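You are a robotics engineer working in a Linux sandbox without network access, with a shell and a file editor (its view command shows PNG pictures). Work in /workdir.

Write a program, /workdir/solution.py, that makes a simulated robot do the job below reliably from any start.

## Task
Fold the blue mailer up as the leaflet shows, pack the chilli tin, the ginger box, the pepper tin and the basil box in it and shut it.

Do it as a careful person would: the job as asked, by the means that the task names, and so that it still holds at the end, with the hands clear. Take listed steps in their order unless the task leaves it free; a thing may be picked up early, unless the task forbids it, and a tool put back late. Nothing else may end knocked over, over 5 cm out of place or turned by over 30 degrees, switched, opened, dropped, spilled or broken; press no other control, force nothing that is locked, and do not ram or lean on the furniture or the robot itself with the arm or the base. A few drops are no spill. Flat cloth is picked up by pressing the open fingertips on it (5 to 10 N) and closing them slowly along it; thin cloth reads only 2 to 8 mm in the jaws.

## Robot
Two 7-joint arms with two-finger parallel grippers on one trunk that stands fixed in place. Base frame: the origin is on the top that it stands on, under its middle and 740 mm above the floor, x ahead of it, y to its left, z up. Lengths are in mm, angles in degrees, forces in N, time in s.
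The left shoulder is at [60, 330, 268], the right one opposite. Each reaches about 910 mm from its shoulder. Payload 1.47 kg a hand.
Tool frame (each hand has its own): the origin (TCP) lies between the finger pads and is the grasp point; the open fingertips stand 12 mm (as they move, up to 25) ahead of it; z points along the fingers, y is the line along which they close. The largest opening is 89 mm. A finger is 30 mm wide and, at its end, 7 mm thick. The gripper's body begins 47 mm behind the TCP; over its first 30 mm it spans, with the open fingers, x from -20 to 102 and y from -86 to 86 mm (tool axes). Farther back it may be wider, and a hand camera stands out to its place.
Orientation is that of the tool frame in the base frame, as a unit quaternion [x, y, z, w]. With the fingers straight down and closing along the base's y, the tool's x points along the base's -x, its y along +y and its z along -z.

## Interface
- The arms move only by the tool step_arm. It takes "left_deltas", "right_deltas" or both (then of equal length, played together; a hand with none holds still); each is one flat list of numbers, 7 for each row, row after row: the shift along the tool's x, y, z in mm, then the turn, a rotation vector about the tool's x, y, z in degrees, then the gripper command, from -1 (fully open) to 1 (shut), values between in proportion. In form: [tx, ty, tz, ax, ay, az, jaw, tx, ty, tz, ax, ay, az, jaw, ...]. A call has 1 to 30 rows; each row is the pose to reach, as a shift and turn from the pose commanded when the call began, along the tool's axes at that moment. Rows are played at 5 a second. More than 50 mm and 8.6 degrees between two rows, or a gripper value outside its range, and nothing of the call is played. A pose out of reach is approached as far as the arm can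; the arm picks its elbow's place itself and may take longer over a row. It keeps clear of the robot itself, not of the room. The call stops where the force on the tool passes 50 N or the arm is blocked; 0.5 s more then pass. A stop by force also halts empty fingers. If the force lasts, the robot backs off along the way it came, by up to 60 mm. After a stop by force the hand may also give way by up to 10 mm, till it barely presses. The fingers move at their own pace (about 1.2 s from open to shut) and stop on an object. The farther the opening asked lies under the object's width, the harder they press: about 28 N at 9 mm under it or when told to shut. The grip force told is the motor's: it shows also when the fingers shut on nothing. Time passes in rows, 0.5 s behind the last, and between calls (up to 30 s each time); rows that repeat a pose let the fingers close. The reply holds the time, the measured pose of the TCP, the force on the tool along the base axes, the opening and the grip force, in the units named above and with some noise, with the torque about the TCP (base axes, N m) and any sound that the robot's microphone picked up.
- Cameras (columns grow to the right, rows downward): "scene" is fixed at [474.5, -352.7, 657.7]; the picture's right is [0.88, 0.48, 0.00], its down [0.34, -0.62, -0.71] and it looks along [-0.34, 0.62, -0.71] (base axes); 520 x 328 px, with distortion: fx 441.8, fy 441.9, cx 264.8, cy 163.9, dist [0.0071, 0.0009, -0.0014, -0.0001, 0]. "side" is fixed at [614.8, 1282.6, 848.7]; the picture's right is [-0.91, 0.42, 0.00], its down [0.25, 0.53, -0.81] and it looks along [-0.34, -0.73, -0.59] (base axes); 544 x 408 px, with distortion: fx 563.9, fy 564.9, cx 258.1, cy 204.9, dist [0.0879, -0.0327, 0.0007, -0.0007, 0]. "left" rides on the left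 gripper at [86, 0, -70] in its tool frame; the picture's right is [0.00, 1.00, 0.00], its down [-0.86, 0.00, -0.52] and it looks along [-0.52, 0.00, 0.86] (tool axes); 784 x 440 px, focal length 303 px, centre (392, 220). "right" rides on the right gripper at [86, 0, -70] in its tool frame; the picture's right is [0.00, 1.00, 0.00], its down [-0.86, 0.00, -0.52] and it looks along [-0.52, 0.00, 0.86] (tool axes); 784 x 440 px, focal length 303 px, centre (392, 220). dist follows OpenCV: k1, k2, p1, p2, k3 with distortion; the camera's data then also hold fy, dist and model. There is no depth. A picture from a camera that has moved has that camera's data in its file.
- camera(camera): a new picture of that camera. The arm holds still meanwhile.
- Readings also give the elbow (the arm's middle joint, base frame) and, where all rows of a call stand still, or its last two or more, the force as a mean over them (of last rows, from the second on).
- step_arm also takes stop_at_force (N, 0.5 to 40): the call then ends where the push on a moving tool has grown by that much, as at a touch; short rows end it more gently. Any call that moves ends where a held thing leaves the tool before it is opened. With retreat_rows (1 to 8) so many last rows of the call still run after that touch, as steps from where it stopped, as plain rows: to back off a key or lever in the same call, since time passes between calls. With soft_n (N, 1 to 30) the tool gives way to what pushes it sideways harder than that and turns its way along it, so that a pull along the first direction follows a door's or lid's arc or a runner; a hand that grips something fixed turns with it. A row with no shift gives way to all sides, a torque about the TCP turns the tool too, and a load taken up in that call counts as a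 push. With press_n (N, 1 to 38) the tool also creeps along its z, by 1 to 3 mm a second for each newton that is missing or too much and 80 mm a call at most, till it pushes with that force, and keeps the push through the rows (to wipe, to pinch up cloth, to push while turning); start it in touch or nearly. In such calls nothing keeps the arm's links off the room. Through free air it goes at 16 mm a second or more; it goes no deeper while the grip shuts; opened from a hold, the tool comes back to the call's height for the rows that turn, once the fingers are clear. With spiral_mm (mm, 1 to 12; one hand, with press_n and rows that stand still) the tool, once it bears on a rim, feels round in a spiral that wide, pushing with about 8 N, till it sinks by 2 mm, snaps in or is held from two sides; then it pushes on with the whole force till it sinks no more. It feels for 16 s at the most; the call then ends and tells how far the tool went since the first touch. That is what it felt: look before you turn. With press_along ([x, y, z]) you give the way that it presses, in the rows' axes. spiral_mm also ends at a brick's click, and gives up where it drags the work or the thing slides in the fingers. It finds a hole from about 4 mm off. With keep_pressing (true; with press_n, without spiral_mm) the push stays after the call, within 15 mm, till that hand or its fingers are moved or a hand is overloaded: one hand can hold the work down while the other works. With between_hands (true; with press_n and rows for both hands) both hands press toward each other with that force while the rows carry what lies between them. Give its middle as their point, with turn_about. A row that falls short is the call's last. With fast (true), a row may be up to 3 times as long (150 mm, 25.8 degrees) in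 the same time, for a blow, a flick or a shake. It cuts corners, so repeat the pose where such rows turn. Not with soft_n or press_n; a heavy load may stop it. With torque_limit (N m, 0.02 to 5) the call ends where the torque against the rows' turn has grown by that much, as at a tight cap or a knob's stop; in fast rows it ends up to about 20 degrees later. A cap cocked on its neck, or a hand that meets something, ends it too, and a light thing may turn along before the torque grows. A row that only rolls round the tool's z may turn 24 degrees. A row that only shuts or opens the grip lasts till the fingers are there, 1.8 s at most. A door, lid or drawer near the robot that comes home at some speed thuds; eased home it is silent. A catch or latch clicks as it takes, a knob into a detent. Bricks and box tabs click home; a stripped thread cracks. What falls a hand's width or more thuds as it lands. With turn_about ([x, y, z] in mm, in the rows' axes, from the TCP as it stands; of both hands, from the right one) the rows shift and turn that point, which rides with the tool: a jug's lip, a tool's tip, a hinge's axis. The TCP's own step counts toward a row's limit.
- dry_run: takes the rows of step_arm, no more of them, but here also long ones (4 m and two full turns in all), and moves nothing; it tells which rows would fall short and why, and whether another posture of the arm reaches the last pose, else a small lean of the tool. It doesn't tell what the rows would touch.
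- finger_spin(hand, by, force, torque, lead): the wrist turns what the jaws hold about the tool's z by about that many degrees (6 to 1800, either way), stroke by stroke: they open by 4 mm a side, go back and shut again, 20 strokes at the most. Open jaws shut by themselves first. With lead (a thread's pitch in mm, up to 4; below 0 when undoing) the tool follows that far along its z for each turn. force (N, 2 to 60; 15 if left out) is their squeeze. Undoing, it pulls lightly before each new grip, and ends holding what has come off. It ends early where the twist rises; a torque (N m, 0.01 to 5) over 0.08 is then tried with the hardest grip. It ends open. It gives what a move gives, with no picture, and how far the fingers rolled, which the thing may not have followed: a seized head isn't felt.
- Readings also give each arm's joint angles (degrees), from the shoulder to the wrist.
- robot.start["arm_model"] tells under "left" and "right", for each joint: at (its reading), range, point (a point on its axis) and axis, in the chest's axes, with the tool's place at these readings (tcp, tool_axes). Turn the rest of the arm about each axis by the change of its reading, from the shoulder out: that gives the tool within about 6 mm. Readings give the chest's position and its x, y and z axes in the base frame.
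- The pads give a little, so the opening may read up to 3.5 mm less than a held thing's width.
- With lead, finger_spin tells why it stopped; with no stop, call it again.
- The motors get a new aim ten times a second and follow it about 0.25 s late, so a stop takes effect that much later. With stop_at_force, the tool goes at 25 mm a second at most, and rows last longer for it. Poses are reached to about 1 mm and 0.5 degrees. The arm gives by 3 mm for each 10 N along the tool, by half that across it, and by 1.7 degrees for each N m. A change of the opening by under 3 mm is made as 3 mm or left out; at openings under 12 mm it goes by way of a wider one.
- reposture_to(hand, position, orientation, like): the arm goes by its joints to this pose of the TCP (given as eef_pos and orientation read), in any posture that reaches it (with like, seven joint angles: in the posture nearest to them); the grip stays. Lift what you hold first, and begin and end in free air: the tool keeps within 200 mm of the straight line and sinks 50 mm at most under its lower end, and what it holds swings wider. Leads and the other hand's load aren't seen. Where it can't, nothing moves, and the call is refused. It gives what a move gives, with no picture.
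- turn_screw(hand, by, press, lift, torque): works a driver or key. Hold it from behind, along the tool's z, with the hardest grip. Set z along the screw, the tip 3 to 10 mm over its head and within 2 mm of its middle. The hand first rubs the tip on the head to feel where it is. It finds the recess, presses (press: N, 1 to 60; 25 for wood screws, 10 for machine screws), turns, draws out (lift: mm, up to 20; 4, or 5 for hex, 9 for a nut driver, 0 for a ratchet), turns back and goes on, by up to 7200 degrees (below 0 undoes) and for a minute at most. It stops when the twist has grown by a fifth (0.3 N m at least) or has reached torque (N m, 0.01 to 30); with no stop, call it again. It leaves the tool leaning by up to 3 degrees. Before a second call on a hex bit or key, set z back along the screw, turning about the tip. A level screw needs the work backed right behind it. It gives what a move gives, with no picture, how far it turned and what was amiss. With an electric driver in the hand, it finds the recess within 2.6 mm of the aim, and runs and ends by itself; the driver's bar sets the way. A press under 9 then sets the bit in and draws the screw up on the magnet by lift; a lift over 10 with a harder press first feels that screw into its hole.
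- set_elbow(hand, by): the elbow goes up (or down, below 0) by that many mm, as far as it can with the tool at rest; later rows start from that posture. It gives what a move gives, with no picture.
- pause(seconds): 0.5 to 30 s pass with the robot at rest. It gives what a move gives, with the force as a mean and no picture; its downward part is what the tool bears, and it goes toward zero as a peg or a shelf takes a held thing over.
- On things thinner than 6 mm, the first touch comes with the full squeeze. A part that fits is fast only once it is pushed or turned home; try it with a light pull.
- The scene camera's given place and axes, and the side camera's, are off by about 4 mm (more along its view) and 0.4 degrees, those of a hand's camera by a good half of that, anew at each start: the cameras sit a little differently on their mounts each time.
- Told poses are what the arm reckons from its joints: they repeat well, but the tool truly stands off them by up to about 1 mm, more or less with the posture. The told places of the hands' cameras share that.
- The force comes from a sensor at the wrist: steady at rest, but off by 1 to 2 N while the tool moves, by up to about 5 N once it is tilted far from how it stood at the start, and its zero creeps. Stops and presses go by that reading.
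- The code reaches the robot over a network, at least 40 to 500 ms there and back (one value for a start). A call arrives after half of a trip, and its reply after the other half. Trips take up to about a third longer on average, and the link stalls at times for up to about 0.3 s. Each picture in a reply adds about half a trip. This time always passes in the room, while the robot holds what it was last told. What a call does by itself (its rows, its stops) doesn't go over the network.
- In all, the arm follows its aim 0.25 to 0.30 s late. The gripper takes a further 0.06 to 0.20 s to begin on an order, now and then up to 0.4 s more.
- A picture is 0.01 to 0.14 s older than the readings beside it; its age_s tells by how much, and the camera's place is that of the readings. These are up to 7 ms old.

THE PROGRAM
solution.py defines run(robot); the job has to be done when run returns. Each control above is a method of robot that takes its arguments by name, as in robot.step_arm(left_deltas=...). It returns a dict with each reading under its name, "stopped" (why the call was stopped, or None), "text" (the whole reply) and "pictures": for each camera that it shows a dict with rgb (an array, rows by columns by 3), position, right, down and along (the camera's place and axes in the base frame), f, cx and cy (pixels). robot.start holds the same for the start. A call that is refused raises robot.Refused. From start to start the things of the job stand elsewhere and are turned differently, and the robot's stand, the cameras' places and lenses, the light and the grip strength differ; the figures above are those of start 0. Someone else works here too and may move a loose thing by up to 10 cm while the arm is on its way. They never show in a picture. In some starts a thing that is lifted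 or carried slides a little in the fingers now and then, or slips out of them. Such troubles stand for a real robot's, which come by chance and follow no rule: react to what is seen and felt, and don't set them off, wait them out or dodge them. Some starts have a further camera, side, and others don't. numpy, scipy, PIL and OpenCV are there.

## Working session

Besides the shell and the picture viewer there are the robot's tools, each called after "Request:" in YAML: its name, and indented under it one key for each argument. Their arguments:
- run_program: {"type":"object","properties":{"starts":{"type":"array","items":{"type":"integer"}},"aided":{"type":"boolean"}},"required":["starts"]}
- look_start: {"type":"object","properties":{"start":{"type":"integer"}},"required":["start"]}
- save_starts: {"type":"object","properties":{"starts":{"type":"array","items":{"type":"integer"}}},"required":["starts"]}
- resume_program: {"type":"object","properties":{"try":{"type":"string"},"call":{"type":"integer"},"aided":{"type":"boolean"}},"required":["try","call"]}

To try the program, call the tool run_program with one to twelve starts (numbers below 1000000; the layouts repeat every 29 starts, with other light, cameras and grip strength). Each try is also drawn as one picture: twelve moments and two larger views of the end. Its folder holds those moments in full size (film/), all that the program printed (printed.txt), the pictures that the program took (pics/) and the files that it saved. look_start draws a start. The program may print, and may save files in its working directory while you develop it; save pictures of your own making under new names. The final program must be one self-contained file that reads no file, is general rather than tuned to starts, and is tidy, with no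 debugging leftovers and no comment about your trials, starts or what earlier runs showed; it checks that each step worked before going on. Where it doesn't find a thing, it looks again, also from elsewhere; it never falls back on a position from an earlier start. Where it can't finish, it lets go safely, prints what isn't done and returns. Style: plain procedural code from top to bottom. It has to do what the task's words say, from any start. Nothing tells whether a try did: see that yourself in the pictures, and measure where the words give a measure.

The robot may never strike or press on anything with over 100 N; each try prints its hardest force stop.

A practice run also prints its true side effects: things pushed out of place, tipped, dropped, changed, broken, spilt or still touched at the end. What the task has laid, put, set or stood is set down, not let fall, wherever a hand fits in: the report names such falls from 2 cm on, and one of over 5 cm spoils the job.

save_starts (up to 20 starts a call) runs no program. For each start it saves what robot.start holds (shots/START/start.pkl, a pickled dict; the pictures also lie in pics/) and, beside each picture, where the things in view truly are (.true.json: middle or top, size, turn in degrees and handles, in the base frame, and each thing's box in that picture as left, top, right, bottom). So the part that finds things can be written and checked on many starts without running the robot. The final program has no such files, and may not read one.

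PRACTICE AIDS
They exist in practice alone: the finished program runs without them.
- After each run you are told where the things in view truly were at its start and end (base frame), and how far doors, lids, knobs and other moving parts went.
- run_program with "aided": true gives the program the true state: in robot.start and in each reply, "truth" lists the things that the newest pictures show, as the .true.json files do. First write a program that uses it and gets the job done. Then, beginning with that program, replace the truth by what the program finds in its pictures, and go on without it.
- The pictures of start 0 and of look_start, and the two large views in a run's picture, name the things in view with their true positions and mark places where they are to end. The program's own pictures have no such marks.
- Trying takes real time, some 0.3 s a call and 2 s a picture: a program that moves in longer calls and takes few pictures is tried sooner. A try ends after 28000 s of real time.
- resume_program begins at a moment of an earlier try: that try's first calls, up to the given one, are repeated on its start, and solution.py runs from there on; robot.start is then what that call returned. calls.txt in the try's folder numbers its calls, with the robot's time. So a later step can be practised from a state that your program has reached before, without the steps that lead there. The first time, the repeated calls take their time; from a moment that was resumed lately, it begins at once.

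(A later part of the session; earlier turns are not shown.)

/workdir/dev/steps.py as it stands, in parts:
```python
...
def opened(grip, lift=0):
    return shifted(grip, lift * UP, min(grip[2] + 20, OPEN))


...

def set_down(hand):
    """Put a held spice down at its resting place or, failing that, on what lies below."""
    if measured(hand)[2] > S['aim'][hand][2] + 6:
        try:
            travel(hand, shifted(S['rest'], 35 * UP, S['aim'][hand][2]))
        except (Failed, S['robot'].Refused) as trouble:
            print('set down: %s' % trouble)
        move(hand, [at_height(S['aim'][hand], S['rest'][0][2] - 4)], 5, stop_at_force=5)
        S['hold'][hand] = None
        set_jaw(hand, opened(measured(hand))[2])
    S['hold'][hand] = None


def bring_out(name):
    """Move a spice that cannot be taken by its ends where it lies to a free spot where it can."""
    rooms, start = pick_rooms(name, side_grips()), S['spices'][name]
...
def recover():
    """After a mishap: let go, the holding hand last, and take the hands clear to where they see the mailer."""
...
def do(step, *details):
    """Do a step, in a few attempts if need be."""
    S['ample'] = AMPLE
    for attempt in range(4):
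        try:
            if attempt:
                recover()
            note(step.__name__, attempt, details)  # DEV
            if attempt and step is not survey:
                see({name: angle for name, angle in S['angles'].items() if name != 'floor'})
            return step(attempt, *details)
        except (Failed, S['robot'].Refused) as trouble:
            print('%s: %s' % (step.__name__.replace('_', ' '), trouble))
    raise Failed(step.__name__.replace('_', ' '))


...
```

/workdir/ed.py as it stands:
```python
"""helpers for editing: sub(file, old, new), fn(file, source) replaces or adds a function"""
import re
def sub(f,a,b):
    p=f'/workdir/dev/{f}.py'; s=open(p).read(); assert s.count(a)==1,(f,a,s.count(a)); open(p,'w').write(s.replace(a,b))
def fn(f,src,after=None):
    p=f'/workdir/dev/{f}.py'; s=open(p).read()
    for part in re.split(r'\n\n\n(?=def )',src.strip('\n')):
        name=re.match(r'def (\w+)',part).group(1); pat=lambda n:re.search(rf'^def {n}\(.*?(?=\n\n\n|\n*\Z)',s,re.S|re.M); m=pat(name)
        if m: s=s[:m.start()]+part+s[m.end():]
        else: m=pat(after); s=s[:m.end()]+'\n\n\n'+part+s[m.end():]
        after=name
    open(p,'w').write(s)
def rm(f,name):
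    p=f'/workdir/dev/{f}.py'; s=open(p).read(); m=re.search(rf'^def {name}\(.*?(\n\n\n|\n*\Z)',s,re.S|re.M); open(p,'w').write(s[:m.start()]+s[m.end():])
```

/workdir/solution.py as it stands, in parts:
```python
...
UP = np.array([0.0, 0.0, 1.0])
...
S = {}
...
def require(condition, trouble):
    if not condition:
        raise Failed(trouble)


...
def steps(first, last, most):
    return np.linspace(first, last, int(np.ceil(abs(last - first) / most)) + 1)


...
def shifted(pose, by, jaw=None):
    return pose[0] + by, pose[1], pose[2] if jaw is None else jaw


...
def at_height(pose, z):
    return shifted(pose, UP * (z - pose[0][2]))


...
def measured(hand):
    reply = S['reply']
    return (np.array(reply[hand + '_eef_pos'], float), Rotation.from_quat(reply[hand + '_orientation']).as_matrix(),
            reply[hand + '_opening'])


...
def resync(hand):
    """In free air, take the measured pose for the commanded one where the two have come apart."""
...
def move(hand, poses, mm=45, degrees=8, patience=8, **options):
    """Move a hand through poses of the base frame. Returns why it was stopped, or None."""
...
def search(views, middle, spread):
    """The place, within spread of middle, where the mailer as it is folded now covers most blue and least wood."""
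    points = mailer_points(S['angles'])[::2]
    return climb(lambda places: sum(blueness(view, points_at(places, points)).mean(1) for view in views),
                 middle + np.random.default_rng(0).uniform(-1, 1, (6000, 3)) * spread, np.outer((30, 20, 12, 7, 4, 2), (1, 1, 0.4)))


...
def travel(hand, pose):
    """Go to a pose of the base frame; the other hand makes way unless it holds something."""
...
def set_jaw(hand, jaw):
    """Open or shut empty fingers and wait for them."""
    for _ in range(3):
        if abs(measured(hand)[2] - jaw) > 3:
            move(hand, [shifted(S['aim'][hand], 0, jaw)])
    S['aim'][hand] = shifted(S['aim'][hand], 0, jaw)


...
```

```bash
cd /workdir && cat dev/core.py
```

```text
"""Fold the blue mailer, pack the four spices in it and shut it."""
import heapq

import cv2
import numpy as np
from scipy.ndimage import distance_transform_edt
from scipy.spatial.transform import Rotation

HANDS = ('left', 'right')
OTHER = {'left': 'right', 'right': 'left'}
UP = np.array([0.0, 0.0, 1.0])
OPEN = 88.8
S = {}


class Failed(Exception):
    """A step that could not be done."""


def require(condition, trouble):
    if not condition:
        raise Failed(trouble)


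# ---------------------------------------------------------------- geometry

def unit(v):
    v = np.asarray(v, float)
    return v / np.maximum(np.linalg.norm(v, axis=-1, keepdims=True), 1e-9)


def sin(degrees):
    return np.sin(np.radians(degrees))


def cos(degrees):
    return np.cos(np.radians(degrees))


def heading(v):
    return np.degrees(np.arctan2(v[..., 1], v[..., 0]))


def wrap(degrees):
    return (degrees + 180) % 360 - 180


def turn(axis, degrees):
    return cv2.Rodrigues(unit(axis) * np.radians(degrees))[0]


def steps(first, last, most):
    return np.linspace(first, last, int(np.ceil(abs(last - first) / most)) + 1)


def to_world(place, points):
    """Points in the mailer's frame, given its place (x, y, yaw), in the base frame."""
    return np.asarray(points, float) @ turn(UP, place[2]).T + [place[0], place[1], 0]


def to_mailer(place, points):
    return (np.asarray(points, float) - [place[0], place[1], 0]) @ turn(UP, place[2])


def points_at(places, points):
    """Points of the mailer's frame in the base frame, for each of many places."""
    c, s = cos(places[:, 2:3]), sin(places[:, 2:3])
    return np.dstack([places[:, :1] + c * points[:, 0] - s * points[:, 1], places[:, 1:2] + s * points[:, 0] + c * points[:, 1],
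                      0 * c + points[:, 2]])


def placed(place, pose):
    return to_world(place, pose[0]), turn(UP, place[2]) @ pose[1], pose[2]


def tip_length(jaw):
    """How far the fingertips stand ahead of the TCP."""
    return np.interp(jaw, [0, 10, 20, 35, 50, 65, 78, OPEN], [25.0, 25.8, 26.2, 25.3, 23.8, 21.1, 16.9, 13.1])


def fingers(tip, camera, jaw=0.0, lean=(0, 0)):
    """The pose (TCP, axes, opening) with the fingertips at tip, pointing down.

    camera is the heading of the hand's camera; lean tilts the wrist by that many degrees along x and y.
    """
    axes = turn([-lean[1], lean[0], 0], np.hypot(*lean)) @ turn(UP, camera) @ np.diag([1.0, -1.0, -1.0])
    return np.asarray(tip, float) - tip_length(jaw) * axes[:, 2], axes, jaw


def touching(point, toward, camera, lean=(0, 0)):
    """The pose whose shut fingers reach point with the side that faces toward."""
    tcp, axes, jaw = fingers(point, camera, 0.0, lean)
    return tcp - axes @ (np.round(toward @ axes) * [15, 7, 0]), axes, jaw


def shifted(pose, by, jaw=None):
    return pose[0] + by, pose[1], pose[2] if jaw is None else jaw


def distance(pose, other):
    """How far two poses are apart, a degree counting as about three quarters of a millimetre."""
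    return np.linalg.norm(pose[0] - other[0]) + 30 * np.linalg.norm(pose[1] - other[1])


def at_height(pose, z):
    return shifted(pose, UP * (z - pose[0][2]))


# ---------------------------------------------------------------- the blank
# The mailer's frame: origin in the middle of its floor, u to its right, v toward the lid.
# Each panel: its parent, a point of its crease, the way it extends, and its outline when flat.

PANELS = {
    'floor': (None, (0, 0), (0, 1), [(-103.2, -61.5), (103.2, -61.5), (103.2, 61.5), (-103.2, 61.5)]),
    'front': ('floor', (0, -61.5), (0, -1), [(-100, -61.5), (-100, -124), (-10.5, -124), (-7.4, -116.6), (0, -113.5),
                                             (7.4, -116.6), (10.5, -124), (100, -124), (100, -61.5)]),
    'back': ('floor', (0, 61.5), (0, 1), [(100, 61.5), (100, 124.4), (-100, 124.4), (-100, 61.5)]),
    'lid': ('back', (0, 124.4), (0, 1), [(92, 124.4), (92, 244), (-92, 244), (-92, 124.4)]),
    'flap': ('lid', (0, 244), (0, 1), [(87, 244), (87, 282), (81, 295), (68, 300.5), (-68, 300.5), (-81, 295),
                                       (-87, 282), (-87, 244)]),
}
SIDES = {1: 'right', -1: 'left'}
EAR = [(100, 65), (153, 65), (156.5, 68), (156.5, 106.5), (132, 120), (100, 122)]
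WING = [(92, 128), (100, 128), (110, 134), (124, 147), (136, 163), (145.5, 177), (145.5, 218), (92, 237)]
for _s, _side in SIDES.items():
    for _name, _parent, _outline in (
            ('front ear', 'front', [(u, -v) for u, v in EAR[::-1]]),
            ('back ear', 'back', EAR),
            ('wing', 'lid', WING),
            ('outer', 'floor', [(103.2, -62.5), (166.4, -62.5), (166.4, 62.5), (103.2, 62.5)]),
            ('top', _side + ' outer', [(166.4, -59), (173.1, -59), (173.1, 59), (166.4, 59)]),
            ('inner', _side + ' top', [(173.1, -58.5), (234, -55.5), (234, 55.5), (173.1, 58.5)])):
        PANELS[_side + ' ' + _name] = (_parent, (_s * _outline[0][0], 0), (_s, 0), [(_s * u, v) for u, v in _outline][::_s])


def grid_on(outline):
    """Points some 25 mm apart that cover a flat panel."""
    low, high = np.min(outline, 0), np.max(outline, 0)
    return np.array([(u, v, 1.5) for u in steps(low[0], high[0], 25) for v in steps(low[1], high[1], 25)
                     if cv2.pointPolygonTest(np.float32(outline), (u, v), True) > -8])


GRIDS = {name: grid_on(panel[3]) for name, panel in PANELS.items()}


def panel_frames(angles):
    """For each panel the turn and shift that carry its flat points to their folded places."""
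    frames = {None: (np.eye(3), np.zeros(3))}
    for name, (parent, crease, way, _) in PANELS.items():
        fold = turn([way[1], -way[0], 0], angles.get(name, 0.0))
        pivot = np.array([crease[0], crease[1], 1.5])
        axes, shift = frames[parent]
        frames[name] = axes @ fold, shift + axes @ (pivot - fold @ pivot)
    return frames


def on_panel(angles, name, u, v, z=1.5):
    axes, shift = panel_frames(angles)[name]
    return axes @ [u, v, z] + shift


# ---------------------------------------------------------------- the arms

UPPER_ARM, FOREARM, FOREARM_KINK, WRIST_BEHIND, WRIST_ASIDE = 297.7, 351.2, 12.75, 246.7, 76.0
# Balls (x, y, z, radius) that cover the hand, in its tool frame, and the stand's pole, in the base frame.
HAND_BALLS = np.array([[0, 7, 8, 17], [0, -7, 8, 17], [0, 30, -42, 23], [0, -30, -42, 23], [2, 21, -72, 34],
                       [2, -21, -72, 34], [0, 15, -115, 39], [0, -15, -115, 39], [-38, 0, -100, 26], [94, 0, -80, 25],
                       [60, 0, -108, 18], [0, 0, -165, 50], [0, 0, -215, 48], [0, 0, -255, 50]], float)
JAW_SHARE = np.r_[0.5, -0.5, 0.4, -0.4, np.zeros(10)]
POLE_BALLS = np.array([[0, 0, 20, 55], [35, 0, 90, 45], [-30, 0, 100, 55], [-90, 0, 90, 45], [-40, 0, 190, 40],
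                       [-55, 0, 260, 40], [-70, 0, 330, 40], [-85, 0, 400, 40], [-100, 0, 470, 40], [-115, 0, 540, 40]], float)


def posture(hand, tcp, axes):
    """Elbow, wrist, joint angles and spare reach for tool poses (arrays), with the elbow straight up."""
    shoulder, z = S['shoulder'][hand], axes[..., 2]
    aside = unit((shoulder - tcp + WRIST_BEHIND * z) * [1, 1, 0])
    for _ in range(8):
        wrist = tcp - WRIST_BEHIND * z + WRIST_ASIDE * aside
        line = wrist - shoulder
        span, out = np.linalg.norm(line, axis=-1), unit(line * [1, 1, 0])
        d = np.clip(span, 60, UPPER_ARM + FOREARM - 0.1)
        slope = np.degrees(np.arcsin(line[..., 2] / span))
        rise = slope + np.degrees(np.arccos((d * d + UPPER_ARM ** 2 - FOREARM ** 2) / (2 * d * UPPER_ARM)))
        dip = slope - np.degrees(np.arccos((d * d + FOREARM ** 2 - UPPER_ARM ** 2) / (2 * d * FOREARM))) - FOREARM_KINK
        forearm = out * cos(dip)[..., None] + UP * sin(dip)[..., None]
        toward = forearm + 0.5 * out
        aside = unit(0.4 * aside + unit(z * np.sum(toward * z, -1, keepdims=True) - toward))
    elbow = shoulder + UPPER_ARM * (out * cos(rise)[..., None] + UP * sin(rise)[..., None])
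    plane, pitch_axis = np.cross(UP, out), np.cross(z, aside)
    twist = np.degrees(np.arctan2(np.sum(np.cross(plane, pitch_axis) * forearm, -1), np.sum(plane * pitch_axis, -1)))
    roll = np.degrees(np.arctan2(np.sum(aside * axes[..., 1], -1), -np.sum(aside * axes[..., 0], -1)))
    pitch = np.degrees(np.arctan2(-np.sum(forearm * aside, -1), np.sum(forearm * z, -1)))
    way = -1 if hand == 'left' else 1
    joints = np.stack([way * heading(out), 79.85 - rise, 0 * rise, 10.15 + rise - dip, way * twist,
                       pitch, way * roll], -1)
    return elbow, wrist, joints, UPPER_ARM + FOREARM - span


def gap(balls, others):
    """The least distance between two sets of balls."""
    a, b = balls[..., :, None, :], others[..., None, :, :]
    return (np.sqrt(sum((a[..., k] - b[..., k]) ** 2 for k in range(3))) - a[..., 3] - b[..., 3]).min((-1, -2))


def stacked(poses):
    return tuple(np.array([pose[k] for pose in poses], float) for k in range(3))


def arm_room(hand, tcp, axes, jaw):
    """For poses (arrays) in the base frame: balls that cover hand and arm, the room (mm) left to the arm, and its roll."""
    elbow, wrist, joints, reach = posture(hand, tcp, axes)
    local = HAND_BALLS[:, :3] + np.multiply.outer(jaw, JAW_SHARE)[..., None] * [0, 1, 0]
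    bulge = 50 * unit(np.cross(UP, wrist - elbow))
    links = [wrist + (elbow - wrist) * part for part in (0, 0.22, 0.45, 0.7)] + [elbow + bulge, elbow - bulge, (elbow + S['shoulder'][hand]) / 2]
    centres = np.concatenate([local @ axes.swapaxes(-1, -2) + tcp[..., None, :], np.stack(links, -2)], -2)
    balls = np.float32(np.concatenate([centres, 0 * centres[..., :1] + np.r_[HAND_BALLS[:, 3], [68] * 4, [72] * 3][:, None]], -1))
    j1, j2, _, j4, j5, j6, j7 = np.moveaxis(joints, -1, 0)
    room = np.min([reach - 15, 160 - abs(j1), 3 * (j2 + 38), 3 * (174 - j4), 135 - abs(j5), 2 * (j6 + 8), 2 * (150 - j6), 175 - abs(j7),
                   gap(balls[..., :-5, :], S['stand'][hand]), (mapped('clear', balls) - balls[..., 3])[..., :-1].min(-1),
                   over_table(tcp)], 0)
    return balls, room, j7


# ---------------------------------------------------------------- moving

def begin(robot):
    S.clear()
    S.update(robot=robot, reply=robot.start, aim={}, hold=dict.fromkeys(HANDS), angles=dict.fromkeys(PANELS, 0.0), shoulder={},
             spices={}, waiting=None, clicks=0, ample=AMPLE, clear=np.full((1, 1, 1), 999.0), table=np.full((1, 1, 1), 999.0),
             mounts={name: np.zeros(6) for name in robot.start['pictures']}, casts=dict.fromkeys(robot.start['pictures'], 0.0))
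    for hand in HANDS:
        S['shoulder'][hand] = np.add(robot.start['chest position'], robot.start['arm_model'][hand]['point'][0])
        S['aim'][hand] = measured(hand)
    S['first radius'] = {hand: polar(hand, S['aim'][hand])[0] for hand in HANDS}
    S['body'] = np.vstack([POLE_BALLS, [[x, y, z, 68] for x, y, _ in S['shoulder'].values() for z in (20, 80, 140, 210, 280)]])
    S['stand'] = {OTHER[hand]: np.vstack([S['body'], [[x, y, z, 105] for z in (210, 280)],
                                          [[x, y - np.sign(y) * 60, z, 75] for z in (280, 350, 420)]])
                  for hand, (x, y, _) in S['shoulder'].items()}


def measured(hand):
    reply = S['reply']
    return (np.array(reply[hand + '_eef_pos'], float), Rotation.from_quat(reply[hand + '_orientation']).as_matrix(),
            reply[hand + '_opening'])


def force(hand):
    return np.array(S['reply'][hand + '_contact_force'], float)


def resync(hand):
    """In free air, take the measured pose for the commanded one where the two have come apart."""
    (tcp, axes, jaw), (true_tcp, true_axes, _) = S['aim'][hand], measured(hand)
    if np.linalg.norm(true_tcp - tcp) > 1.4:
        tcp = true_tcp
    if np.degrees(Rotation.from_matrix(axes.T @ true_axes).magnitude()) > 0.7:
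        axes = true_axes
    S['aim'][hand] = tcp, axes, jaw


def between(a, b, mm, degrees):
    """Poses from a (left out) to b in even steps."""
    spin = Rotation.from_matrix(a[1].T @ b[1]).as_rotvec()
    count = max(1, int(np.ceil(max(np.linalg.norm(b[0] - a[0]) / mm, np.degrees(np.linalg.norm(spin)) / degrees))))
    return [(a[0] + (b[0] - a[0]) * k / count, a[1] @ cv2.Rodrigues(spin * k / count)[0], b[2]) for k in range(1, count + 1)]


def move(hand, poses, mm=45, degrees=8, patience=8, **options):
    """Move a hand through poses of the base frame. Returns why it was stopped, or None."""
    path = []
    for pose in poses:
        path += between(path[-1] if path else S['aim'][hand], pose, mm, degrees)
    while path:
        played, path = [S['aim'][hand]] + path[:30], path[30:]
        tcp, axes, _ = played[0]
        rows = [np.r_[axes.T @ (p - tcp), np.degrees(Rotation.from_matrix(axes.T @ r).as_rotvec()), np.clip(1 - 2 * jaw / OPEN, -1, 1)]
                for p, r, jaw in played[1:]]
        S['reply'] = S['robot'].step_arm(**{hand + '_deltas': np.ravel(rows).tolist()}, **options)
        stopped, S['aim'][hand] = S['reply']['stopped'], played[-1]
        S['clicks'] += S['reply']['text'].count('click')
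        if stopped:
            line = [(row, pose) for row in range(1, len(played)) for pose in between(played[row - 1], played[row], 0.3, 0.5)]
            row, nearest = min(line, key=lambda entry: distance(entry[1], measured(hand)))
            S['aim'][hand] = nearest if "row's line" in stopped else measured(hand)[:2] + nearest[2:]
            if 'held thing' in stopped and patience > 0 and not S['hold'][hand]:
                return move(hand, played[row:] + path, mm, degrees, patience - 1, **options)
            if 'blocked' in stopped and patience > 0 and np.linalg.norm(force(hand)) < 8:
                return move(hand, played[row:] + path, mm / 2, degrees / 2, patience - 4, **options)
            return stopped
    return None


def polar(hand, pose):
    """A pose as radius, bearing and height about the shoulder, lean, and roll from straight outward."""
    line, axes = pose[0] - S['shoulder'][hand], pose[1]
    lean = unit(np.cross(-UP, axes[:, 2])) * np.arccos(np.clip(-axes[2, 2], -1, 1))
    roll = wrap(heading(cv2.Rodrigues(-lean)[0] @ axes[:, 0]) - heading(line))
    return np.array([np.hypot(line[0], line[1]), heading(line), line[2], lean[0], lean[1], roll])


def from_polar(hand, q, jaw):
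    axes = cv2.Rodrigues(np.array([q[3], q[4], 0.0]))[0] @ turn(UP, q[1] + q[5]) @ np.diag([1.0, -1.0, -1.0])
    return S['shoulder'][hand] + turn(UP, q[1]) @ [q[0], 0, q[2]], axes, jaw


def arc(hand, start, end, mm):
    """Poses round the shoulder from start to end, which keep the wrist within its roll range."""
    a, b = polar(hand, start), polar(hand, end)
    change = abs(b - a)
    length = np.linalg.norm([change[0], np.radians(change[1]) * max(a[0], b[0]), change[2]])
    count = int(max(length / mm, (abs(b[1] + b[5] - a[1] - a[5]) + np.degrees(change[3] + change[4])) / 18)) + 1
    return [from_polar(hand, a + (b - a) * k / count, end[2]) for k in range(1, count + 1)]
```

```bash
cd /workdir && cat dev/dbg.py build.py final.py tr.sh lg.sh; nproc; free -g; df -h . | tail -1
```

```text
# ---------------------------------------------------------------- dev only
import contextlib, traceback, pickle, time, base64, zlib, copy, sys
np.set_printoptions(precision=1, suppress=True, linewidth=220, legacy='1.25')
TN = {'front wall': 'front', 'back wall': 'back', 'lid': 'lid', 'tuck flap': 'flap'}
for _d in ('left', 'right'):
    TN.update({_d + ' front ear': _d + ' front ear', _d + ' back ear': _d + ' back ear', _d + ' lid wing': _d + ' wing',
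               _d + ' outer wall': _d + ' outer', _d + ' wall top': _d + ' top', _d + ' inner wall': _d + ' inner'})
DBG = {'T': {}, 'step': '', 'v': 1, 'n': 0, 'pics': [], 'sees': [], 'notes': [], 'help': HELP, 'spices': []}
def short(n): return ''.join(w[0] for w in n.split()) if ' ' in n else n
def small(): return copy.deepcopy({k: v for k, v in S.items() if k not in ('robot', 'reply', 'clear', 'table', 'wood', 'heights')})
class Spy:
    def __init__(self, robot): self.r = robot; self.start = robot.start; self.Refused = robot.Refused
    def __getattr__(self, name):
        def call(**kw):
            DBG['n'] += 1
            r = getattr(self.r, name)(**kw)
            if name == 'camera':
                t = r.get('truth') or []
                if isinstance(t, dict): t = t.get('things', [])
                for a in t: DBG['T'][a['name']] = a
                DBG['pics'].append((kw['camera'], {k: v for k, v in r['pictures'][kw['camera']].items() if k != 'rgb'}, {k: v for k, v in S['reply'].items() if k[:4] in ('left', 'righ')}, DBG['n']))
                return r
            DBG['T'] = {}
            snd = [l for l in r.get('text', '').splitlines() if any(w in l for w in ('sound', 'heard', 'click', 'thud'))]
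            loud = snd or (r['stopped'] and 'as was asked' not in r['stopped'] and 'held thing' not in r['stopped'])
            f = sys._getframe(1); who = []
            while f and f.f_code.co_name not in ('do', 'run'): who.insert(0, f.f_code.co_name); f = f.f_back
            for h in HANDS:
                if h + '_deltas' in kw or kw.get('hand') == h:
                    R = Rotation.from_quat(r[h + '_orientation']).as_matrix(); pl = S.get('place', (0, 0, 0)); Y = turn(UP, pl[2])
                    line = ' '.join(map(str, (f"  #{DBG['n']} t={r['time_s']:.0f} {h[0]} {'>'.join(w for w in who[1:] if w not in ('move','follow','hurry'))} tip", to_mailer(pl, r[h + '_eef_pos'] + R[:, 2] * tip_length(r[h + '_opening'])), 'F', np.array(r[h + '_contact_force']) @ Y,
                          'oF', np.array(r[OTHER[h] + '_contact_force']) @ Y, 'op', r[h + '_opening'], r[h + '_grip_force'] > 2 and 'g%.0f' % r[h + '_grip_force'] or '', (r['stopped'] or '').split(';')[0].replace('the force on the tool changed by as much as was asked', 'force'), snd or '')))
                    print(line, np.int32(r[h + '_joint angles']), file=DBG['f'])
                    if loud: print(line)
            return r
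        return call
def audit(views, expected, place, angles, sure):
    T = DBG['T']; m = T.get('blue mailer'); A = {TN[n[12:]]: t['now'] for n, t in T.items() if 'now' in t}
    DBG['sees'].append(dict(pics=list(range(len(DBG['pics']) - len(views), len(DBG['pics']))), S=small(), expected=expected, truth=T, n=DBG['n'], step=DBG['step'], got=(place, dict(angles), sure)))
    err = np.r_[place[:2] - m['centre'][:2], wrap(place[2] - m['yaw'])] if m else np.zeros(3)
    bad = abs(err).max() > 4.5 or any(abs(angles[n] - A.get(n, angles[n])) > 7 for n in expected if 'top' not in n and 'inner' not in n)
    print(f"## {DBG['n']} see{len(DBG['sees'])-1} t={S['reply']['time_s']:.0f}", place, err if m else '', *DBG.get('q', ()), '' if sure else 'UNSURE', 'BAD' if bad else '', m and m['tilt'] > 1 and f"tilt {m['tilt']}" or '',
          ' '.join(f'{short(n)}={angles[n]:.0f}' + (f'/{A[n]:.0f}' if n in A else '') for n in PANELS if n in expected or abs(A.get(n, angles[n]) - angles[n]) >= (15 if 'top' in n or 'inner' in n else 5)))
    if DBG['help'] and m and (bad or not sure):
        return place - err, dict(dict(S['angles'], **expected), **A), True
    return place, angles, sure
def audit_spice(name, place, clarity):
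    t = DBG['T'].get(name); DBG['spices'].append((len(DBG['pics']) - 1, name, place, t))
    print(f"## {DBG['n']} pic{len(DBG['pics'])-1}", name, place, round(clarity, 2), t and (np.r_[place[:2] - t['centre'][:2], wrap(2 * (place[2] - t['yaw'])) / 2], t['centre'][2], t['tilt']) or '', 'in box', to_mailer(S['place'], place[:3] * [1, 1, 0])[:2], round(wrap(2 * (place[2] - S['place'][2])) / 2))
def note(step, attempt, details):
    DBG['step'] = step; DBG['notes'].append((DBG['n'], step, attempt, small(), DBG['k']))
    print(f"== {DBG['n']} t={S['reply']['time_s']:.0f} cpu={time.process_time():.0f}", step, attempt or '', *[d for d in details if not isinstance(d, tuple)])
def keep_survey(views):
    DBG['map'] = {k: np.int16(S[k]) for k in ('heights', 'table')}; DBG['wood'] = S['wood']
    audit(views[-10:], {}, S['place'], S['angles'], True); print('  ', {n[:3]: p[:2].astype(int).tolist() for n, p in S['spices'].items()})
def restore(state):
    S['ample'] = AMPLE; S.update(state); H = S['heights']
    for p in S['spices'].values(): H = np.where(np.linalg.norm(CELLS[..., :2] - p[:2], axis=-1) < 85, H.clip(0, 30), H)
    if 'body' not in state: H = np.where(H > 100, np.maximum(H, cv2.dilate(np.float32(H.clip(0, 400)), np.ones((13, 13)))), H)
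    set_heights(H)
    if None in S['stand']:
        S['body'] = S['stand'][None]
        S['stand'] = {OTHER[h]: np.vstack([S['stand'][OTHER[h]], [[x, y - np.sign(y) * 60, z, 75] for z in (280, 350, 420)]]) for h, (x, y, _) in S['shoulder'].items()}
plain_do = do
def do(step, *details):
    DBG['k'] = DBG.get('k', -1) + 1
    if DBG['k'] >= STOP: raise Failed('stop here')
    if DBG['k'] >= DBG.get('skip', 0): plain_do(step, *details)
def run(robot):
    with open('log.txt', 'w') as f, open('moves.txt', 'w') as DBG['f'], contextlib.redirect_stdout(f):
        try:
            spy = Spy(robot)
            if STATE:
                DBG['n'], DBG['skip'], state = pickle.loads(zlib.decompress(base64.b64decode(STATE)))
                restore(state); S.update(robot=spy); S['reply'] = spy.pause(seconds=0.5); DBG['map'] = {k: S[k] for k in ('heights', 'table')}
            else: begin(spy)
            main()
        except Failed as e: print('FAILED', e)
        except Exception: traceback.print_exc(file=f)
        print('end', DBG['n'], S['reply']['time_s'], round(time.process_time()))
    pickle.dump({k: v for k, v in DBG.items() if k != 'f'}, open('dbg.pkl', 'wb'))

def peek(tag, cams=('scene', 'side', 'left', 'right')):
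    pictures(cams); T = DBG['T']; m = T.get('blue mailer')
    print('PEEK', tag, DBG['n'], m and (m['centre'], m['yaw'], m['tilt']), ' '.join(f"{short(TN[n[12:]])}={t['now']:.1f}" for n, t in sorted(T.items()) if 'now' in t and abs(t['now']) > 3))
"""build.py [help] [stop=K] [from=RUN:CALL] [exp=FILE]: writes the development solution.py"""
import sys,pickle,zlib,base64,glob
PARTS='core vis room strokes plan ops steps'.split()
def write(path,helped=False,stop=99,state='',exp=None):
    open(path,'w').write(''.join(open(f'/workdir/dev/{p}.py').read() for p in PARTS)+f'\nHELP, STOP, STATE = {helped}, {stop}, {state!r}\n'+open('/workdir/dev/dbg.py').read()+(open(exp).read() if exp else ''))
if __name__=='__main__':
    a=dict((x.split('=')+[1])[:2] for x in sys.argv[1:]); state=''
    if 'from' in a:
        r,n=a['from'].split(':'); n=int(n); D=pickle.load(open(f'runs/{r}/dbg.pkl','rb')); m,step,att,st,k=[x for x in D['notes'] if x[0]<=n][-1]
        if m!=n:
            e=[e for e in D['sees'] if e['n']==n][0]; st=dict(e['S'],place=e['got'][0],angles=e['got'][1])
        state=base64.b64encode(zlib.compress(pickle.dumps((n,k,dict(st,**D['map']))))).decode(); print('resume at',step,k)
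    write('solution.py','help' in a,int(a.get('stop',99)),state,a.get('exp'))
"""writes the final solution.py"""
import py_compile
text=''.join(open(f'/workdir/dev/{p}.py').read() for p in 'core vis room strokes plan ops steps end'.split())
open('/workdir/solution.py','w').write(''.join(l for l in text.splitlines(True) if '# DEV' not in l))
py_compile.compile('/workdir/solution.py',doraise=True)
# tr.sh RUN [first call] [lines]: trouble lines of runs
D=runs/$1; [ -d $D ] || D="runs/$1*"; for d in $D; do r=$(basename $d); echo "=== $r"; sh lg.sh $r 400 | awk -v n=${2:-0} '/^==/&&$2>=n{on=1} on' | grep -v "^PEEK\|^ plan\|^ pick\|^ in fin\|click'\|^ ahead\|^ route\|: STOP" | awk '/^==/{last=$0; next} /^##/ && !/UNSURE|BAD|tilt/{next} {if(last){print last; last=""} print}' | sed -E 's/; the commanded.*//; s/oF [^]]*\]//; s/the force on the tool passed its limit/LIMIT/; s/the arm was //; s/ op 0.0 g[0-9]+//; s/reach>travel>go/GO/; s/ hand\):/)/; s/ on something outside//' | awk '{k=$3 $4 ($0~/blocked/)} !(k==p && /blocked/){print} {p=k}' | cut -c1-160 | head -${3:-24}; done
# lg.sh RUN: short log
grep -v "^   way\|pushes\|{'chi\|route [a-z]* -\?[0-9] \|route [a-z]* [0-9]* " runs/$1/log.txt | sed -E '/^##/s/ t=[0-9]+//; s/ cpu=[0-9]+//' | awk '!/^##/ || /=|UNSURE|BAD|tilt|pic/' | sed -E 's/ +/ /g; s/\[ /[/g; s/stopped in row/STOP/; s/\(the readings.*//; s/ [a-z]+=-?[0-3](\/-?[0-3])?\b//g; /^## .* see/s/ \[[^]]*\]//; /^## /{/UNSURE|BAD/!s/ s[0-9.]+( [0-9]+\/[0-9]+)+//}; s/array//; s/\. ?,/,/g' | cut -c1-${2:-170}
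2
               total        used        free      shared  buff/cache   available
Mem:               3           0           3           0           0           3
Swap:              0           0           0
/dev/vda        252G  5.4G   76G   7% /
```

```bash
cd /workdir && sh tr.sh 067_start6 0 40; grep -n "set_down" runs/067_start6/moves.txt | cut -c1-260 | head -20
```

```text
=== 067_start6
== 33 t=40 raise_front 
 #63 t=112 l lift_edge tip [28.5 -137.6 1.5] F [0.5 0.1 -0.1]  STOP 3 (right) LIMIT at 50 N 
== 458 t=736 pack chilli tin
 bring out 20 -136 [52.5 532.5 80.9 26.1] [252.5 652.5 60. ] 20.0
== 499 t=808 pack ginger box
 bring out 20 -111 [132.5 522.1 82.7 26.5] [272.5 662.1 60. ] 20.0
 refused left it found no way there; nothing moved [360. -103.9 77.1 -0.1 0.1 71. ] [-5.4, -27.9, -0.7, 122.9, -5.6, 92.3, -80.8]
pack: the left arm fell short
 refused left it found no way there; nothing moved [360. -103.9 77.1 -0.1 0.1 71. ] [-29.7, -24.8, 67.5, 104.1, 32.9, 89.0, 45.9]
set down: the left arm fell short
 #529 t=868 l set_down>set_jaw tip [62.4 276.5 334.5] F [0.5 0.4 0.7]  op 88.9 ['heard: thud']
== 532 t=872 pack 1 ginger box
 bring out 10 5 [26. -131.2 21.9 22.6] [66. -151.2 340. ] 20.0
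== 652 t=1079 fold_wing 1
## 667 see50 [-2.9 -3.3 1.2] s3.6 208/247 UNSURE rt=55/87
 refused left it found no way there; nothing moved [499.3 -92.7 -142.9 0. -0. -136.2] [45.1, 14.5, 28.9, 119.0, -9.4, 48.4, -129.3]
fold wing: the left arm fell short
== 794 t=1291 shut_lid 
end 817 1334.9 186
258:  #469 t=760 l bring_out>set_down>travel>go tip [ 664.8 -126.8   47.5] F [1.  0.7 0.1] oF [-0.8  0.3 -0.1] op 47.9 g29   [-71  16  13 123  -3  64   3]
259:  #470 t=763 l bring_out>set_down tip [ 664.4 -127.    13. ] F [1.3 1.1 0.9] oF [-0.7  0.2 -0.1] op 47.9 g28 stopped in row 8 (left hand): force  [-71  20  12 124  -4  59   4]
260:  #471 t=764 l bring_out>set_down>set_jaw tip [ 665.6 -128.1   16.6] F [1.1 1.  0.6] oF [-0.7  0.2 -0.1] op 68.0    [-71  20  12 124  -4  59   4]
289:  #508 t=825 l bring_out>set_down>travel>go tip [ 666.8 -152.5   48.2] F [1.2 0.7 0.6] oF [ 0.   0.1 -0.3] op 47.2 g28   [-65  18   7 119  -1  65   3]
290:  #509 t=828 l bring_out>set_down tip [ 667.2 -153.3   13.4] F [0.8 0.9 1.5] oF [-0.1  0.1 -0.4] op 47.2 g28 stopped in row 8 (left hand): force  [-64  22   7 120  -1  60   3]
291:  #510 t=829 l bring_out>set_down>set_jaw tip [ 668.3 -154.2   16.8] F [1.  1.  0.7] oF [ 0.1  0.2 -0.4] op 67.3    [-64  22   7 120  -1  60   3]
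303:  #524 t=860 l set_down>travel>go tip [-34.8 -17.1 326.6] F [0.5 0.5 0.5] oF [ 0.   0.1 -0.3] op 73.4 g28   [-29 -24  67 104  32  89  45]
304:  #526 t=863 l set_down>travel>go tip [ 62.9 279.  328.2] F [-11.3  -7.9  -0.3] oF [ 0.1  0.2 -0.3] op 73.4 g28   [ 20 -56  45 123  47  98  27]
305:  #527 t=864 l set_down>travel>go tip [ 63.3 279.1 328.2] F [-13.   -7.4  -0.2] oF [ 0.1  0.1 -0.3] op 73.4 g28   [ 20 -57  45 123  47  98  27]
306:  #528 t=865 l set_down tip [ 63.3 279.2 328.3] F [-13.   -7.4  -0.1] oF [ 0.1  0.2 -0.3] op 73.4 g28   [ 20 -57  45 123  47  98  27]
307:  #529 t=868 l set_down>set_jaw tip [ 62.4 276.5 334.5] F [0.5 0.4 0.7] oF [ 0.2  0.3 -0.4] op 88.9   ['heard: thud'] [ 20 -57  45 123  47  97  27]
330:  #575 t=966 l bring_out>set_down>travel>go tip [-82.2 214.2  44.7] F [0.8 0.3 1. ] oF [-0.1  0.  -0.2] op 47.2 g28   [  80   19    4  120   13   46 -124]
331:  #576 t=969 l bring_out>set_down tip [-82.4 215.2  10.2] F [ 0.5 -0.2  1.8] oF [ 0.   0.2 -0.2] op 47.2 g28 stopped in row 8 (left hand): force  [  79   23    5  120   13   41 -125]
332:  #577 t=970 l bring_out>set_down>set_jaw tip [-82.8 214.6  13.7] F [0.5 0.1 1.1] oF [ 0.   0.  -0.4] op 67.3    [  79   23    5  120   13   41 -125]
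```

```bash
cd /workdir && cp -r dev dev_bak7 && python - <<'E'
from ed import *
import re
s=open('dev/steps.py').read()
get=lambda n: re.search(rf'^def {n}\(.*?(?=\n\n\n)',s,re.S|re.M).group(0)
bo=get('bring_out')
rm('steps','set_down'); rm('steps','bring_out')
fn('steps','''
def set_down(hand):
    """Put a held spice down at its resting place or, failing that, on what lies below. It is never let go in the air."""
    if measured(hand)[2] > S['aim'][hand][2] + 6:
        try:
            travel(hand, shifted(S['rest'], 35 * UP, S['aim'][hand][2]))
        except (Failed, S['robot'].Refused) as trouble:
            print('set down: %s' % trouble)
        resync(hand)
        move(hand, [at_height(S['aim'][hand], S['rest'][0][2] - 4)], 5, stop_at_force=5)
        require(measured(hand)[0][2] < S['rest'][0][2] + 28, 'the spice cannot be set down')
        S['hold'][hand] = None
        set_jaw(hand, opened(measured(hand))[2])
    S['hold'][hand] = None
''' + '\n\n' + bo, after='pick')
sub('steps','''    for attempt in range(4):
        try:
            if attempt:
                recover()''','''    for attempt in range(5):
        try:
            if attempt:
                recover()''')
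E
grep -n "^def " dev/steps.py | sed -n 14,30p; python build.py && python -c "import py_compile; py_compile.compile('solution.py',doraise=True)"
```

```text
216:def table_spots(middle, radius, apart=7):
221:def spice_grips(name, grips):
228:def opened(grip, lift=0):
232:def pick_room(hand, grip):
237:def pick_rooms(name, grips):
241:def pick(hand, name, grips, roll):
267:def set_down(hand):
282:def bring_out(name):
304:def slide_in_fingers(hand, name):
316:def in_mailer(place):
320:def pack(attempt, name):
361:def fold_wing(attempt, s):
373:def hold_rim():
384:def tip_flap(attempt):
396:def fold_flap(attempt):
407:def shut_lid(attempt):
430:def recover():
```

Request:
run_program:
  starts: [9,12,13,14,16,17,18,11,15,20,27,28]
  aided: true

```text
start 9: the program ran to its end; ended at 929 s after 634 calls; force stops 0; side effects: none; picture: runs/069_start9/film.png
truly, at the start (base frame, mm): blue mailer middle [193.0, 136.0, 2.0], turned 118.0 degrees; chilli tin middle [242.0, 630.0, 15.0], turned 95.0 degrees; blue mailer inside top [189.0, 134.0, 3.0], turned 118.0 degrees; ginger box middle [162.0, 623.0, 15.0], turned 95.0 degrees; pepper tin middle [82.0, 617.0, 15.0], turned 95.0 degrees; basil box middle [3.0, 610.0, 15.0], turned 95.0 degrees; white parts tray middle [122.0, 620.0, 6.0], turned 95.0 degrees; green napkin middle [203.0, 836.0, 18.0], its own corners [[233.0, 820.0, 1.0], [243.0, 941.0, 10.0], [107.0, 831.0, 51.0], [133.0, 759.0, 1.0]], 30% lying open; blue checked towel middle [-76.0, 843.0, 16.0], its own corners [[58.0, 832.0, 1.0], [13.0, 906.0, 5.0], [-216.0, 831.0, 3.0], [-114.0, 706.0, 1.0]], 30% lying open; blue mailer left front ear middle [334.0, 66.0, 2.0], turned to -0.0 degrees (shut 90.0, open 0.0); blue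 mailer left wall top middle [272.0, -14.0, 2.0], turned to 0.0 degrees (shut 90.0, open 0.0); blue mailer left inner wall middle [289.0, -44.0, 2.0], turned to 0.0 degrees (shut 90.0, open 0.0); blue mailer left outer wall middle [256.0, 17.0, 2.0], turned to 0.0 degrees (shut 90.0, open 0.0); blue mailer front wall middle [275.0, 179.0, 2.0], turned to 0.0 degrees (shut 90.0, open 0.0); blue mailer left back ear middle [172.0, -20.0, 2.0], turned to 0.0 degrees (shut 90.0, open 0.0); blue mailer back wall middle [111.0, 92.0, 2.0], turned to -0.0 degrees (shut 90.0, open 0.0)
truly, at the end (base frame, mm): blue mailer left wall top middle [334.0, 129.0, 65.0], turned to 80.2 degrees (shut 90.0, open 0.0); blue mailer right wall top middle [346.0, -71.0, 64.0], turned to 92.3 degrees (shut 90.0, open 0.0); blue mailer lid middle [341.0, 29.0, 62.0], turned to 91.5 degrees (shut 90.0, open 0.0); blue mailer left lid wing middle [336.0, 122.0, 39.0], turned to 89.1 degrees (shut 90.0, open 0.0); blue mailer right lid wing middle [346.0, -63.0, 39.0], turned to 88.1 degrees (shut 90.0, open 0.0); blue mailer left inner wall middle [335.0, 126.0, 35.0], turned to 99.0 degrees (shut 90.0, open 0.0); blue mailer right outer wall middle [346.0, -74.0, 33.0], turned to 89.6 degrees (shut 90.0, open 0.0); blue mailer left outer wall middle [334.0, 133.0, 33.0], turned to 89.6 degrees (shut 90.0, open 0.0); blue mailer right inner wall middle [346.0, -67.0, 33.0], turned to 87.9 degrees (shut 90.0, open 0.0); blue mailer back wall middle [401.0, 33.0, 33.0], turned to 90.7 degrees (shut 90.0, open 0.0); blue mailer tuck flap middle [282.0, 26.0, 32.0], turned to 88.1 degrees (shut 90.0, open 0.0); blue mailer front wall middle [278.0, 26.0, 33.0], turned to 89.4 degrees (shut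 90.0, open 0.0)
truly, parts that move: blue mailer left front ear turns from 90 (shut) to 0 (open) degrees: -0 at the start, -14 to 149.9 on the way, 89.6 at the end; blue mailer left wall top turns from 90 (shut) to 0 (open) degrees: 0 at the start, -0.3 to 80.4 on the way, 80.2 at the end; blue mailer left inner wall turns from 90 (shut) to 0 (open) degrees: 0 at the start, 0 to 109.8 on the way, 99 at the end; blue mailer left outer wall turns from 90 (shut) to 0 (open) degrees: 0 at the start, -0.1 to 90.4 on the way, 89.6 at the end; blue mailer front wall turns from 90 (shut) to 0 (open) degrees: 0 at the start, 0 to 141.6 on the way, 89.4 at the end; blue mailer left back ear turns from 90 (shut) to 0 (open) degrees: 0 at the start, -4.3 to 142.9 on the way, 89.6 at the end; blue mailer back wall turns from 90 (shut) to 0 (open) degrees: -0 at the start, -0 to 137.4 on the way, 90.7 at the end; blue mailer right front ear turns from 90 (shut) to 0 (open) degrees: -0 at the start, -14 to 151.6 on the way, 89.6 at the end

start 12: the program ran to its end; ended at 904 s after 617 calls; force stops 0; side effects: none; picture: runs/069_start12/film.png
truly, at the start (base frame, mm): blue mailer middle [278.0, 186.0, 2.0], turned 77.0 degrees; chilli tin middle [64.0, 636.0, 15.0], turned -102.0 degrees; blue mailer inside top [274.0, 187.0, 3.0], turned 77.0 degrees; ginger box middle [142.0, 620.0, 15.0], turned -102.0 degrees; pepper tin middle [220.0, 604.0, 15.0], turned -102.0 degrees; basil box middle [299.0, 587.0, 15.0], turned -102.0 degrees; blue mailer left front ear middle [337.0, 41.0, 2.0], turned to -0.0 degrees (shut 90.0, open 0.0); blue mailer front wall middle [368.0, 165.0, 2.0], turned to 0.0 degrees (shut 90.0, open 0.0); blue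 mailer left outer wall middle [246.0, 55.0, 2.0], turned to 0.0 degrees (shut 90.0, open 0.0); blue mailer left wall top middle [238.0, 21.0, 2.0], turned to 0.0 degrees (shut 90.0, open 0.0); blue mailer left inner wall middle [230.0, -12.0, 2.0], turned to 0.0 degrees (shut 90.0, open 0.0); green napkin middle [203.0, 836.0, 18.0], its own corners [[233.0, 820.0, 1.0], [243.0, 941.0, 10.0], [107.0, 831.0, 51.0], [133.0, 759.0, 1.0]], 30% lying open; blue checked towel middle [-77.0, 843.0, 16.0], its own corners [[58.0, 832.0, 1.0], [13.0, 906.0, 5.0], [-216.0, 831.0, 3.0], [-114.0, 706.0, 1.0]], 30% lying open; white parts tray middle [181.0, 612.0, 6.0], turned -102.0 degrees; blue mailer right front ear middle [397.0, 289.0, 2.0], turned to -0.0 degrees (shut 90.0, open 0.0); blue mailer left back ear middle [159.0, 83.0, 2.0], turned to 0.0 degrees (shut 90.0, open 0.0)
truly, at the end (base frame, mm): blue mailer left wall top middle [320.0, 141.0, 65.0], turned to 79.5 degrees (shut 90.0, open 0.0); blue mailer right wall top middle [334.0, -59.0, 64.0], turned to 94.1 degrees (shut 90.0, open 0.0); blue mailer lid middle [327.0, 41.0, 62.0], turned to 91.3 degrees (shut 90.0, open 0.0); blue mailer left lid wing middle [321.0, 133.0, 39.0], turned to 89.1 degrees (shut 90.0, open 0.0); blue mailer right lid wing middle [334.0, -52.0, 39.0], turned to 88.0 degrees (shut 90.0, open 0.0); blue mailer left inner wall middle [320.0, 137.0, 35.0], turned to 99.7 degrees (shut 90.0, open 0.0); blue mailer right outer wall middle [334.0, -62.0, 33.0], turned to 89.6 degrees (shut 90.0, open 0.0); blue mailer left outer wall middle [320.0, 144.0, 33.0], turned to 89.7 degrees (shut 90.0, open 0.0); blue mailer right inner wall middle [334.0, -56.0, 33.0], turned to 86.3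 degrees (shut 90.0, open 0.0); blue mailer back wall middle [388.0, 45.0, 33.0], turned to 90.9 degrees (shut 90.0, open 0.0); blue mailer tuck flap middle [268.0, 37.0, 32.0], turned to 88.3 degrees (shut 90.0, open 0.0); blue mailer front wall middle [265.0, 36.0, 33.0], turned to 89.4 degrees (shut 90.0, open 0.0)
truly, parts that move: blue mailer left front ear turns from 90 (shut) to 0 (open) degrees: -0 at the start, -14.5 to 151.3 on the way, 89.6 at the end; blue mailer front wall turns from 90 (shut) to 0 (open) degrees: 0 at the start, 0 to 141.8 on the way, 89.4 at the end; blue mailer left outer wall turns from 90 (shut) to 0 (open) degrees: 0 at the start, -0.2 to 90.5 on the way, 89.7 at the end; blue mailer left wall top turns from 90 (shut) to 0 (open) degrees: 0 at the start, 0 to 80.4 on the way, 79.5 at the end; blue mailer left inner wall turns from 90 (shut) to 0 (open) degrees: 0 at the start, 0 to 123.8 on the way, 99.7 at the end; blue mailer right front ear turns from 90 (shut) to 0 (open) degrees: -0 at the start, -14.5 to 149.7 on the way, 89.5 at the end; blue mailer left back ear turns from 90 (shut) to 0 (open) degrees: 0 at the start, -1.1 to 141.7 on the way, 89.6 at the end; blue mailer right outer wall turns from 90 (shut) to 0 (open) degrees: 0 at the start, -0.2 to 90.4 on the way, 89.6 at the end

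start 13: the program ran to its end; ended at 1230 s after 680 calls; force stops 0; side effects: none; picture: runs/069_start13/film.png
truly, at the start (base frame, mm): blue mailer middle [245.0, 150.0, 2.0], turned 90.0 degrees; chilli tin middle [90.0, 545.0, 15.0], turned -74.0 degrees; blue mailer inside top [241.0, 150.0, 3.0], turned 90.0 degrees; ginger box middle [167.0, 568.0, 15.0], turned -74.0 degrees; pepper tin middle [243.0, 590.0, 15.0], turned -74.0 degrees; basil box middle [320.0, 613.0, 15.0], turned -74.0 degrees; blue mailer left front ear middle [337.0, 23.0, 2.0], turned to -0.0 degrees (shut 90.0, open 0.0); blue mailer front wall middle [338.0, 150.0, 2.0], turned to 0.0 degrees (shut 90.0, open 0.0); blue mailer left outer wall middle [245.0, 15.0, 2.0], turned to 0.0 degrees (shut 90.0, open 0.0); blue mailer left wall top middle [245.0, -19.0, 2.0], turned to 0.0 degrees (shut 90.0, open 0.0); blue mailer left inner wall middle [245.0, -54.0, 2.0], turned to 0.0 degrees (shut 90.0, open 0.0); green napkin middle [203.0, 836.0, 18.0], its own corners [[233.0, 820.0, 1.0], [243.0, 941.0, 10.0], [107.0, 831.0, 51.0], [133.0, 759.0, 1.0]], 30% lying open; blue checked towel middle [-77.0, 843.0, 16.0], its own corners [[58.0, 832.0, 1.0], [13.0, 906.0, 5.0], [-216.0, 831.0, 3.0], [-114.0, 706.0, 1.0]], 30% lying open; blue mailer right front ear middle [337.0, 278.0, 2.0], turned to -0.0 degrees (shut 90.0, open 0.0); white parts tray middle [205.0, 579.0, 6.0], turned -74.0 degrees; blue mailer left back ear middle [153.0, 23.0, 2.0], turned to 0.0 degrees (shut 90.0, open 0.0)
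truly, at the end (base frame, mm): blue mailer left wall top middle [364.0, 51.0, 65.0], turned to 84.2 degrees (shut 90.0, open 0.0); blue mailer left lid wing middle [356.0, 51.0, 39.0], turned to 89.1 degrees (shut 90.0, open 0.0); blue mailer left outer wall middle [367.0, 50.0, 33.0], turned to 89.6 degrees (shut 90.0, open 0.0); blue mailer left inner wall middle [360.0, 51.0, 34.0], turned to 95.2 degrees (shut 90.0, open 0.0); blue mailer front wall middle [271.0, 123.0, 33.0], turned to 89.3 degrees (shut 90.0, open 0.0); blue mailer tuck flap middle [270.0, 120.0, 32.0], turned to 88.4 degrees (shut 90.0, open 0.0); blue mailer back wall middle [257.0, 1.0, 33.0], turned to 91.0 degrees (shut 90.0, open 0.0); blue mailer lid middle [264.0, 61.0, 62.0], turned to 91.2 degrees (shut 90.0, open 0.0); blue mailer right wall top middle [164.0, 72.0, 65.0], turned to 85.6 degrees (shut 90.0, open 0.0); blue mailer right inner wall middle [168.0, 72.0, 34.0], turned to 93.8 degrees (shut 90.0, open 0.0); blue mailer right outer wall middle [161.0, 73.0, 33.0], turned to 89.6 degrees (shut 90.0, open 0.0)
truly, parts that move: blue mailer left front ear turns from 90 (shut) to 0 (open) degrees: -0 at the start, -14 to 148.1 on the way, 89.5 at the end; blue mailer front wall turns from 90 (shut) to 0 (open) degrees: 0 at the start, 0 to 141.6 on the way, 89.3 at the end; blue mailer left outer wall turns from 90 (shut) to 0 (open) degrees: 0 at the start, -0.5 to 90.4 on the way, 89.6 at the end; blue mailer left wall top turns from 90 (shut) to 0 (open) degrees: 0 at the start, 0 to 84.2 on the way, 84.2 at the end; blue mailer left inner wall turns from 90 (shut) to 0 (open) degrees: 0 at the start, 0 to 108.4 on the way, 95.2 at the end; blue mailer right front ear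 turns from 90 (shut) to 0 (open) degrees: -0 at the start, -14 to 156.5 on the way, 89.5 at the end; blue mailer left back ear turns from 90 (shut) to 0 (open) degrees: 0 at the start, -1 to 143.5 on the way, 89.5 at the end; blue mailer right outer wall turns from 90 (shut) to 0 (open) degrees: 0 at the start, -0.1 to 90.4 on the way, 89.6 at the end

start 14: the program ran to its end; ended at 886 s after 635 calls; force stops 0; side effects: none; picture: runs/069_start14/film.png
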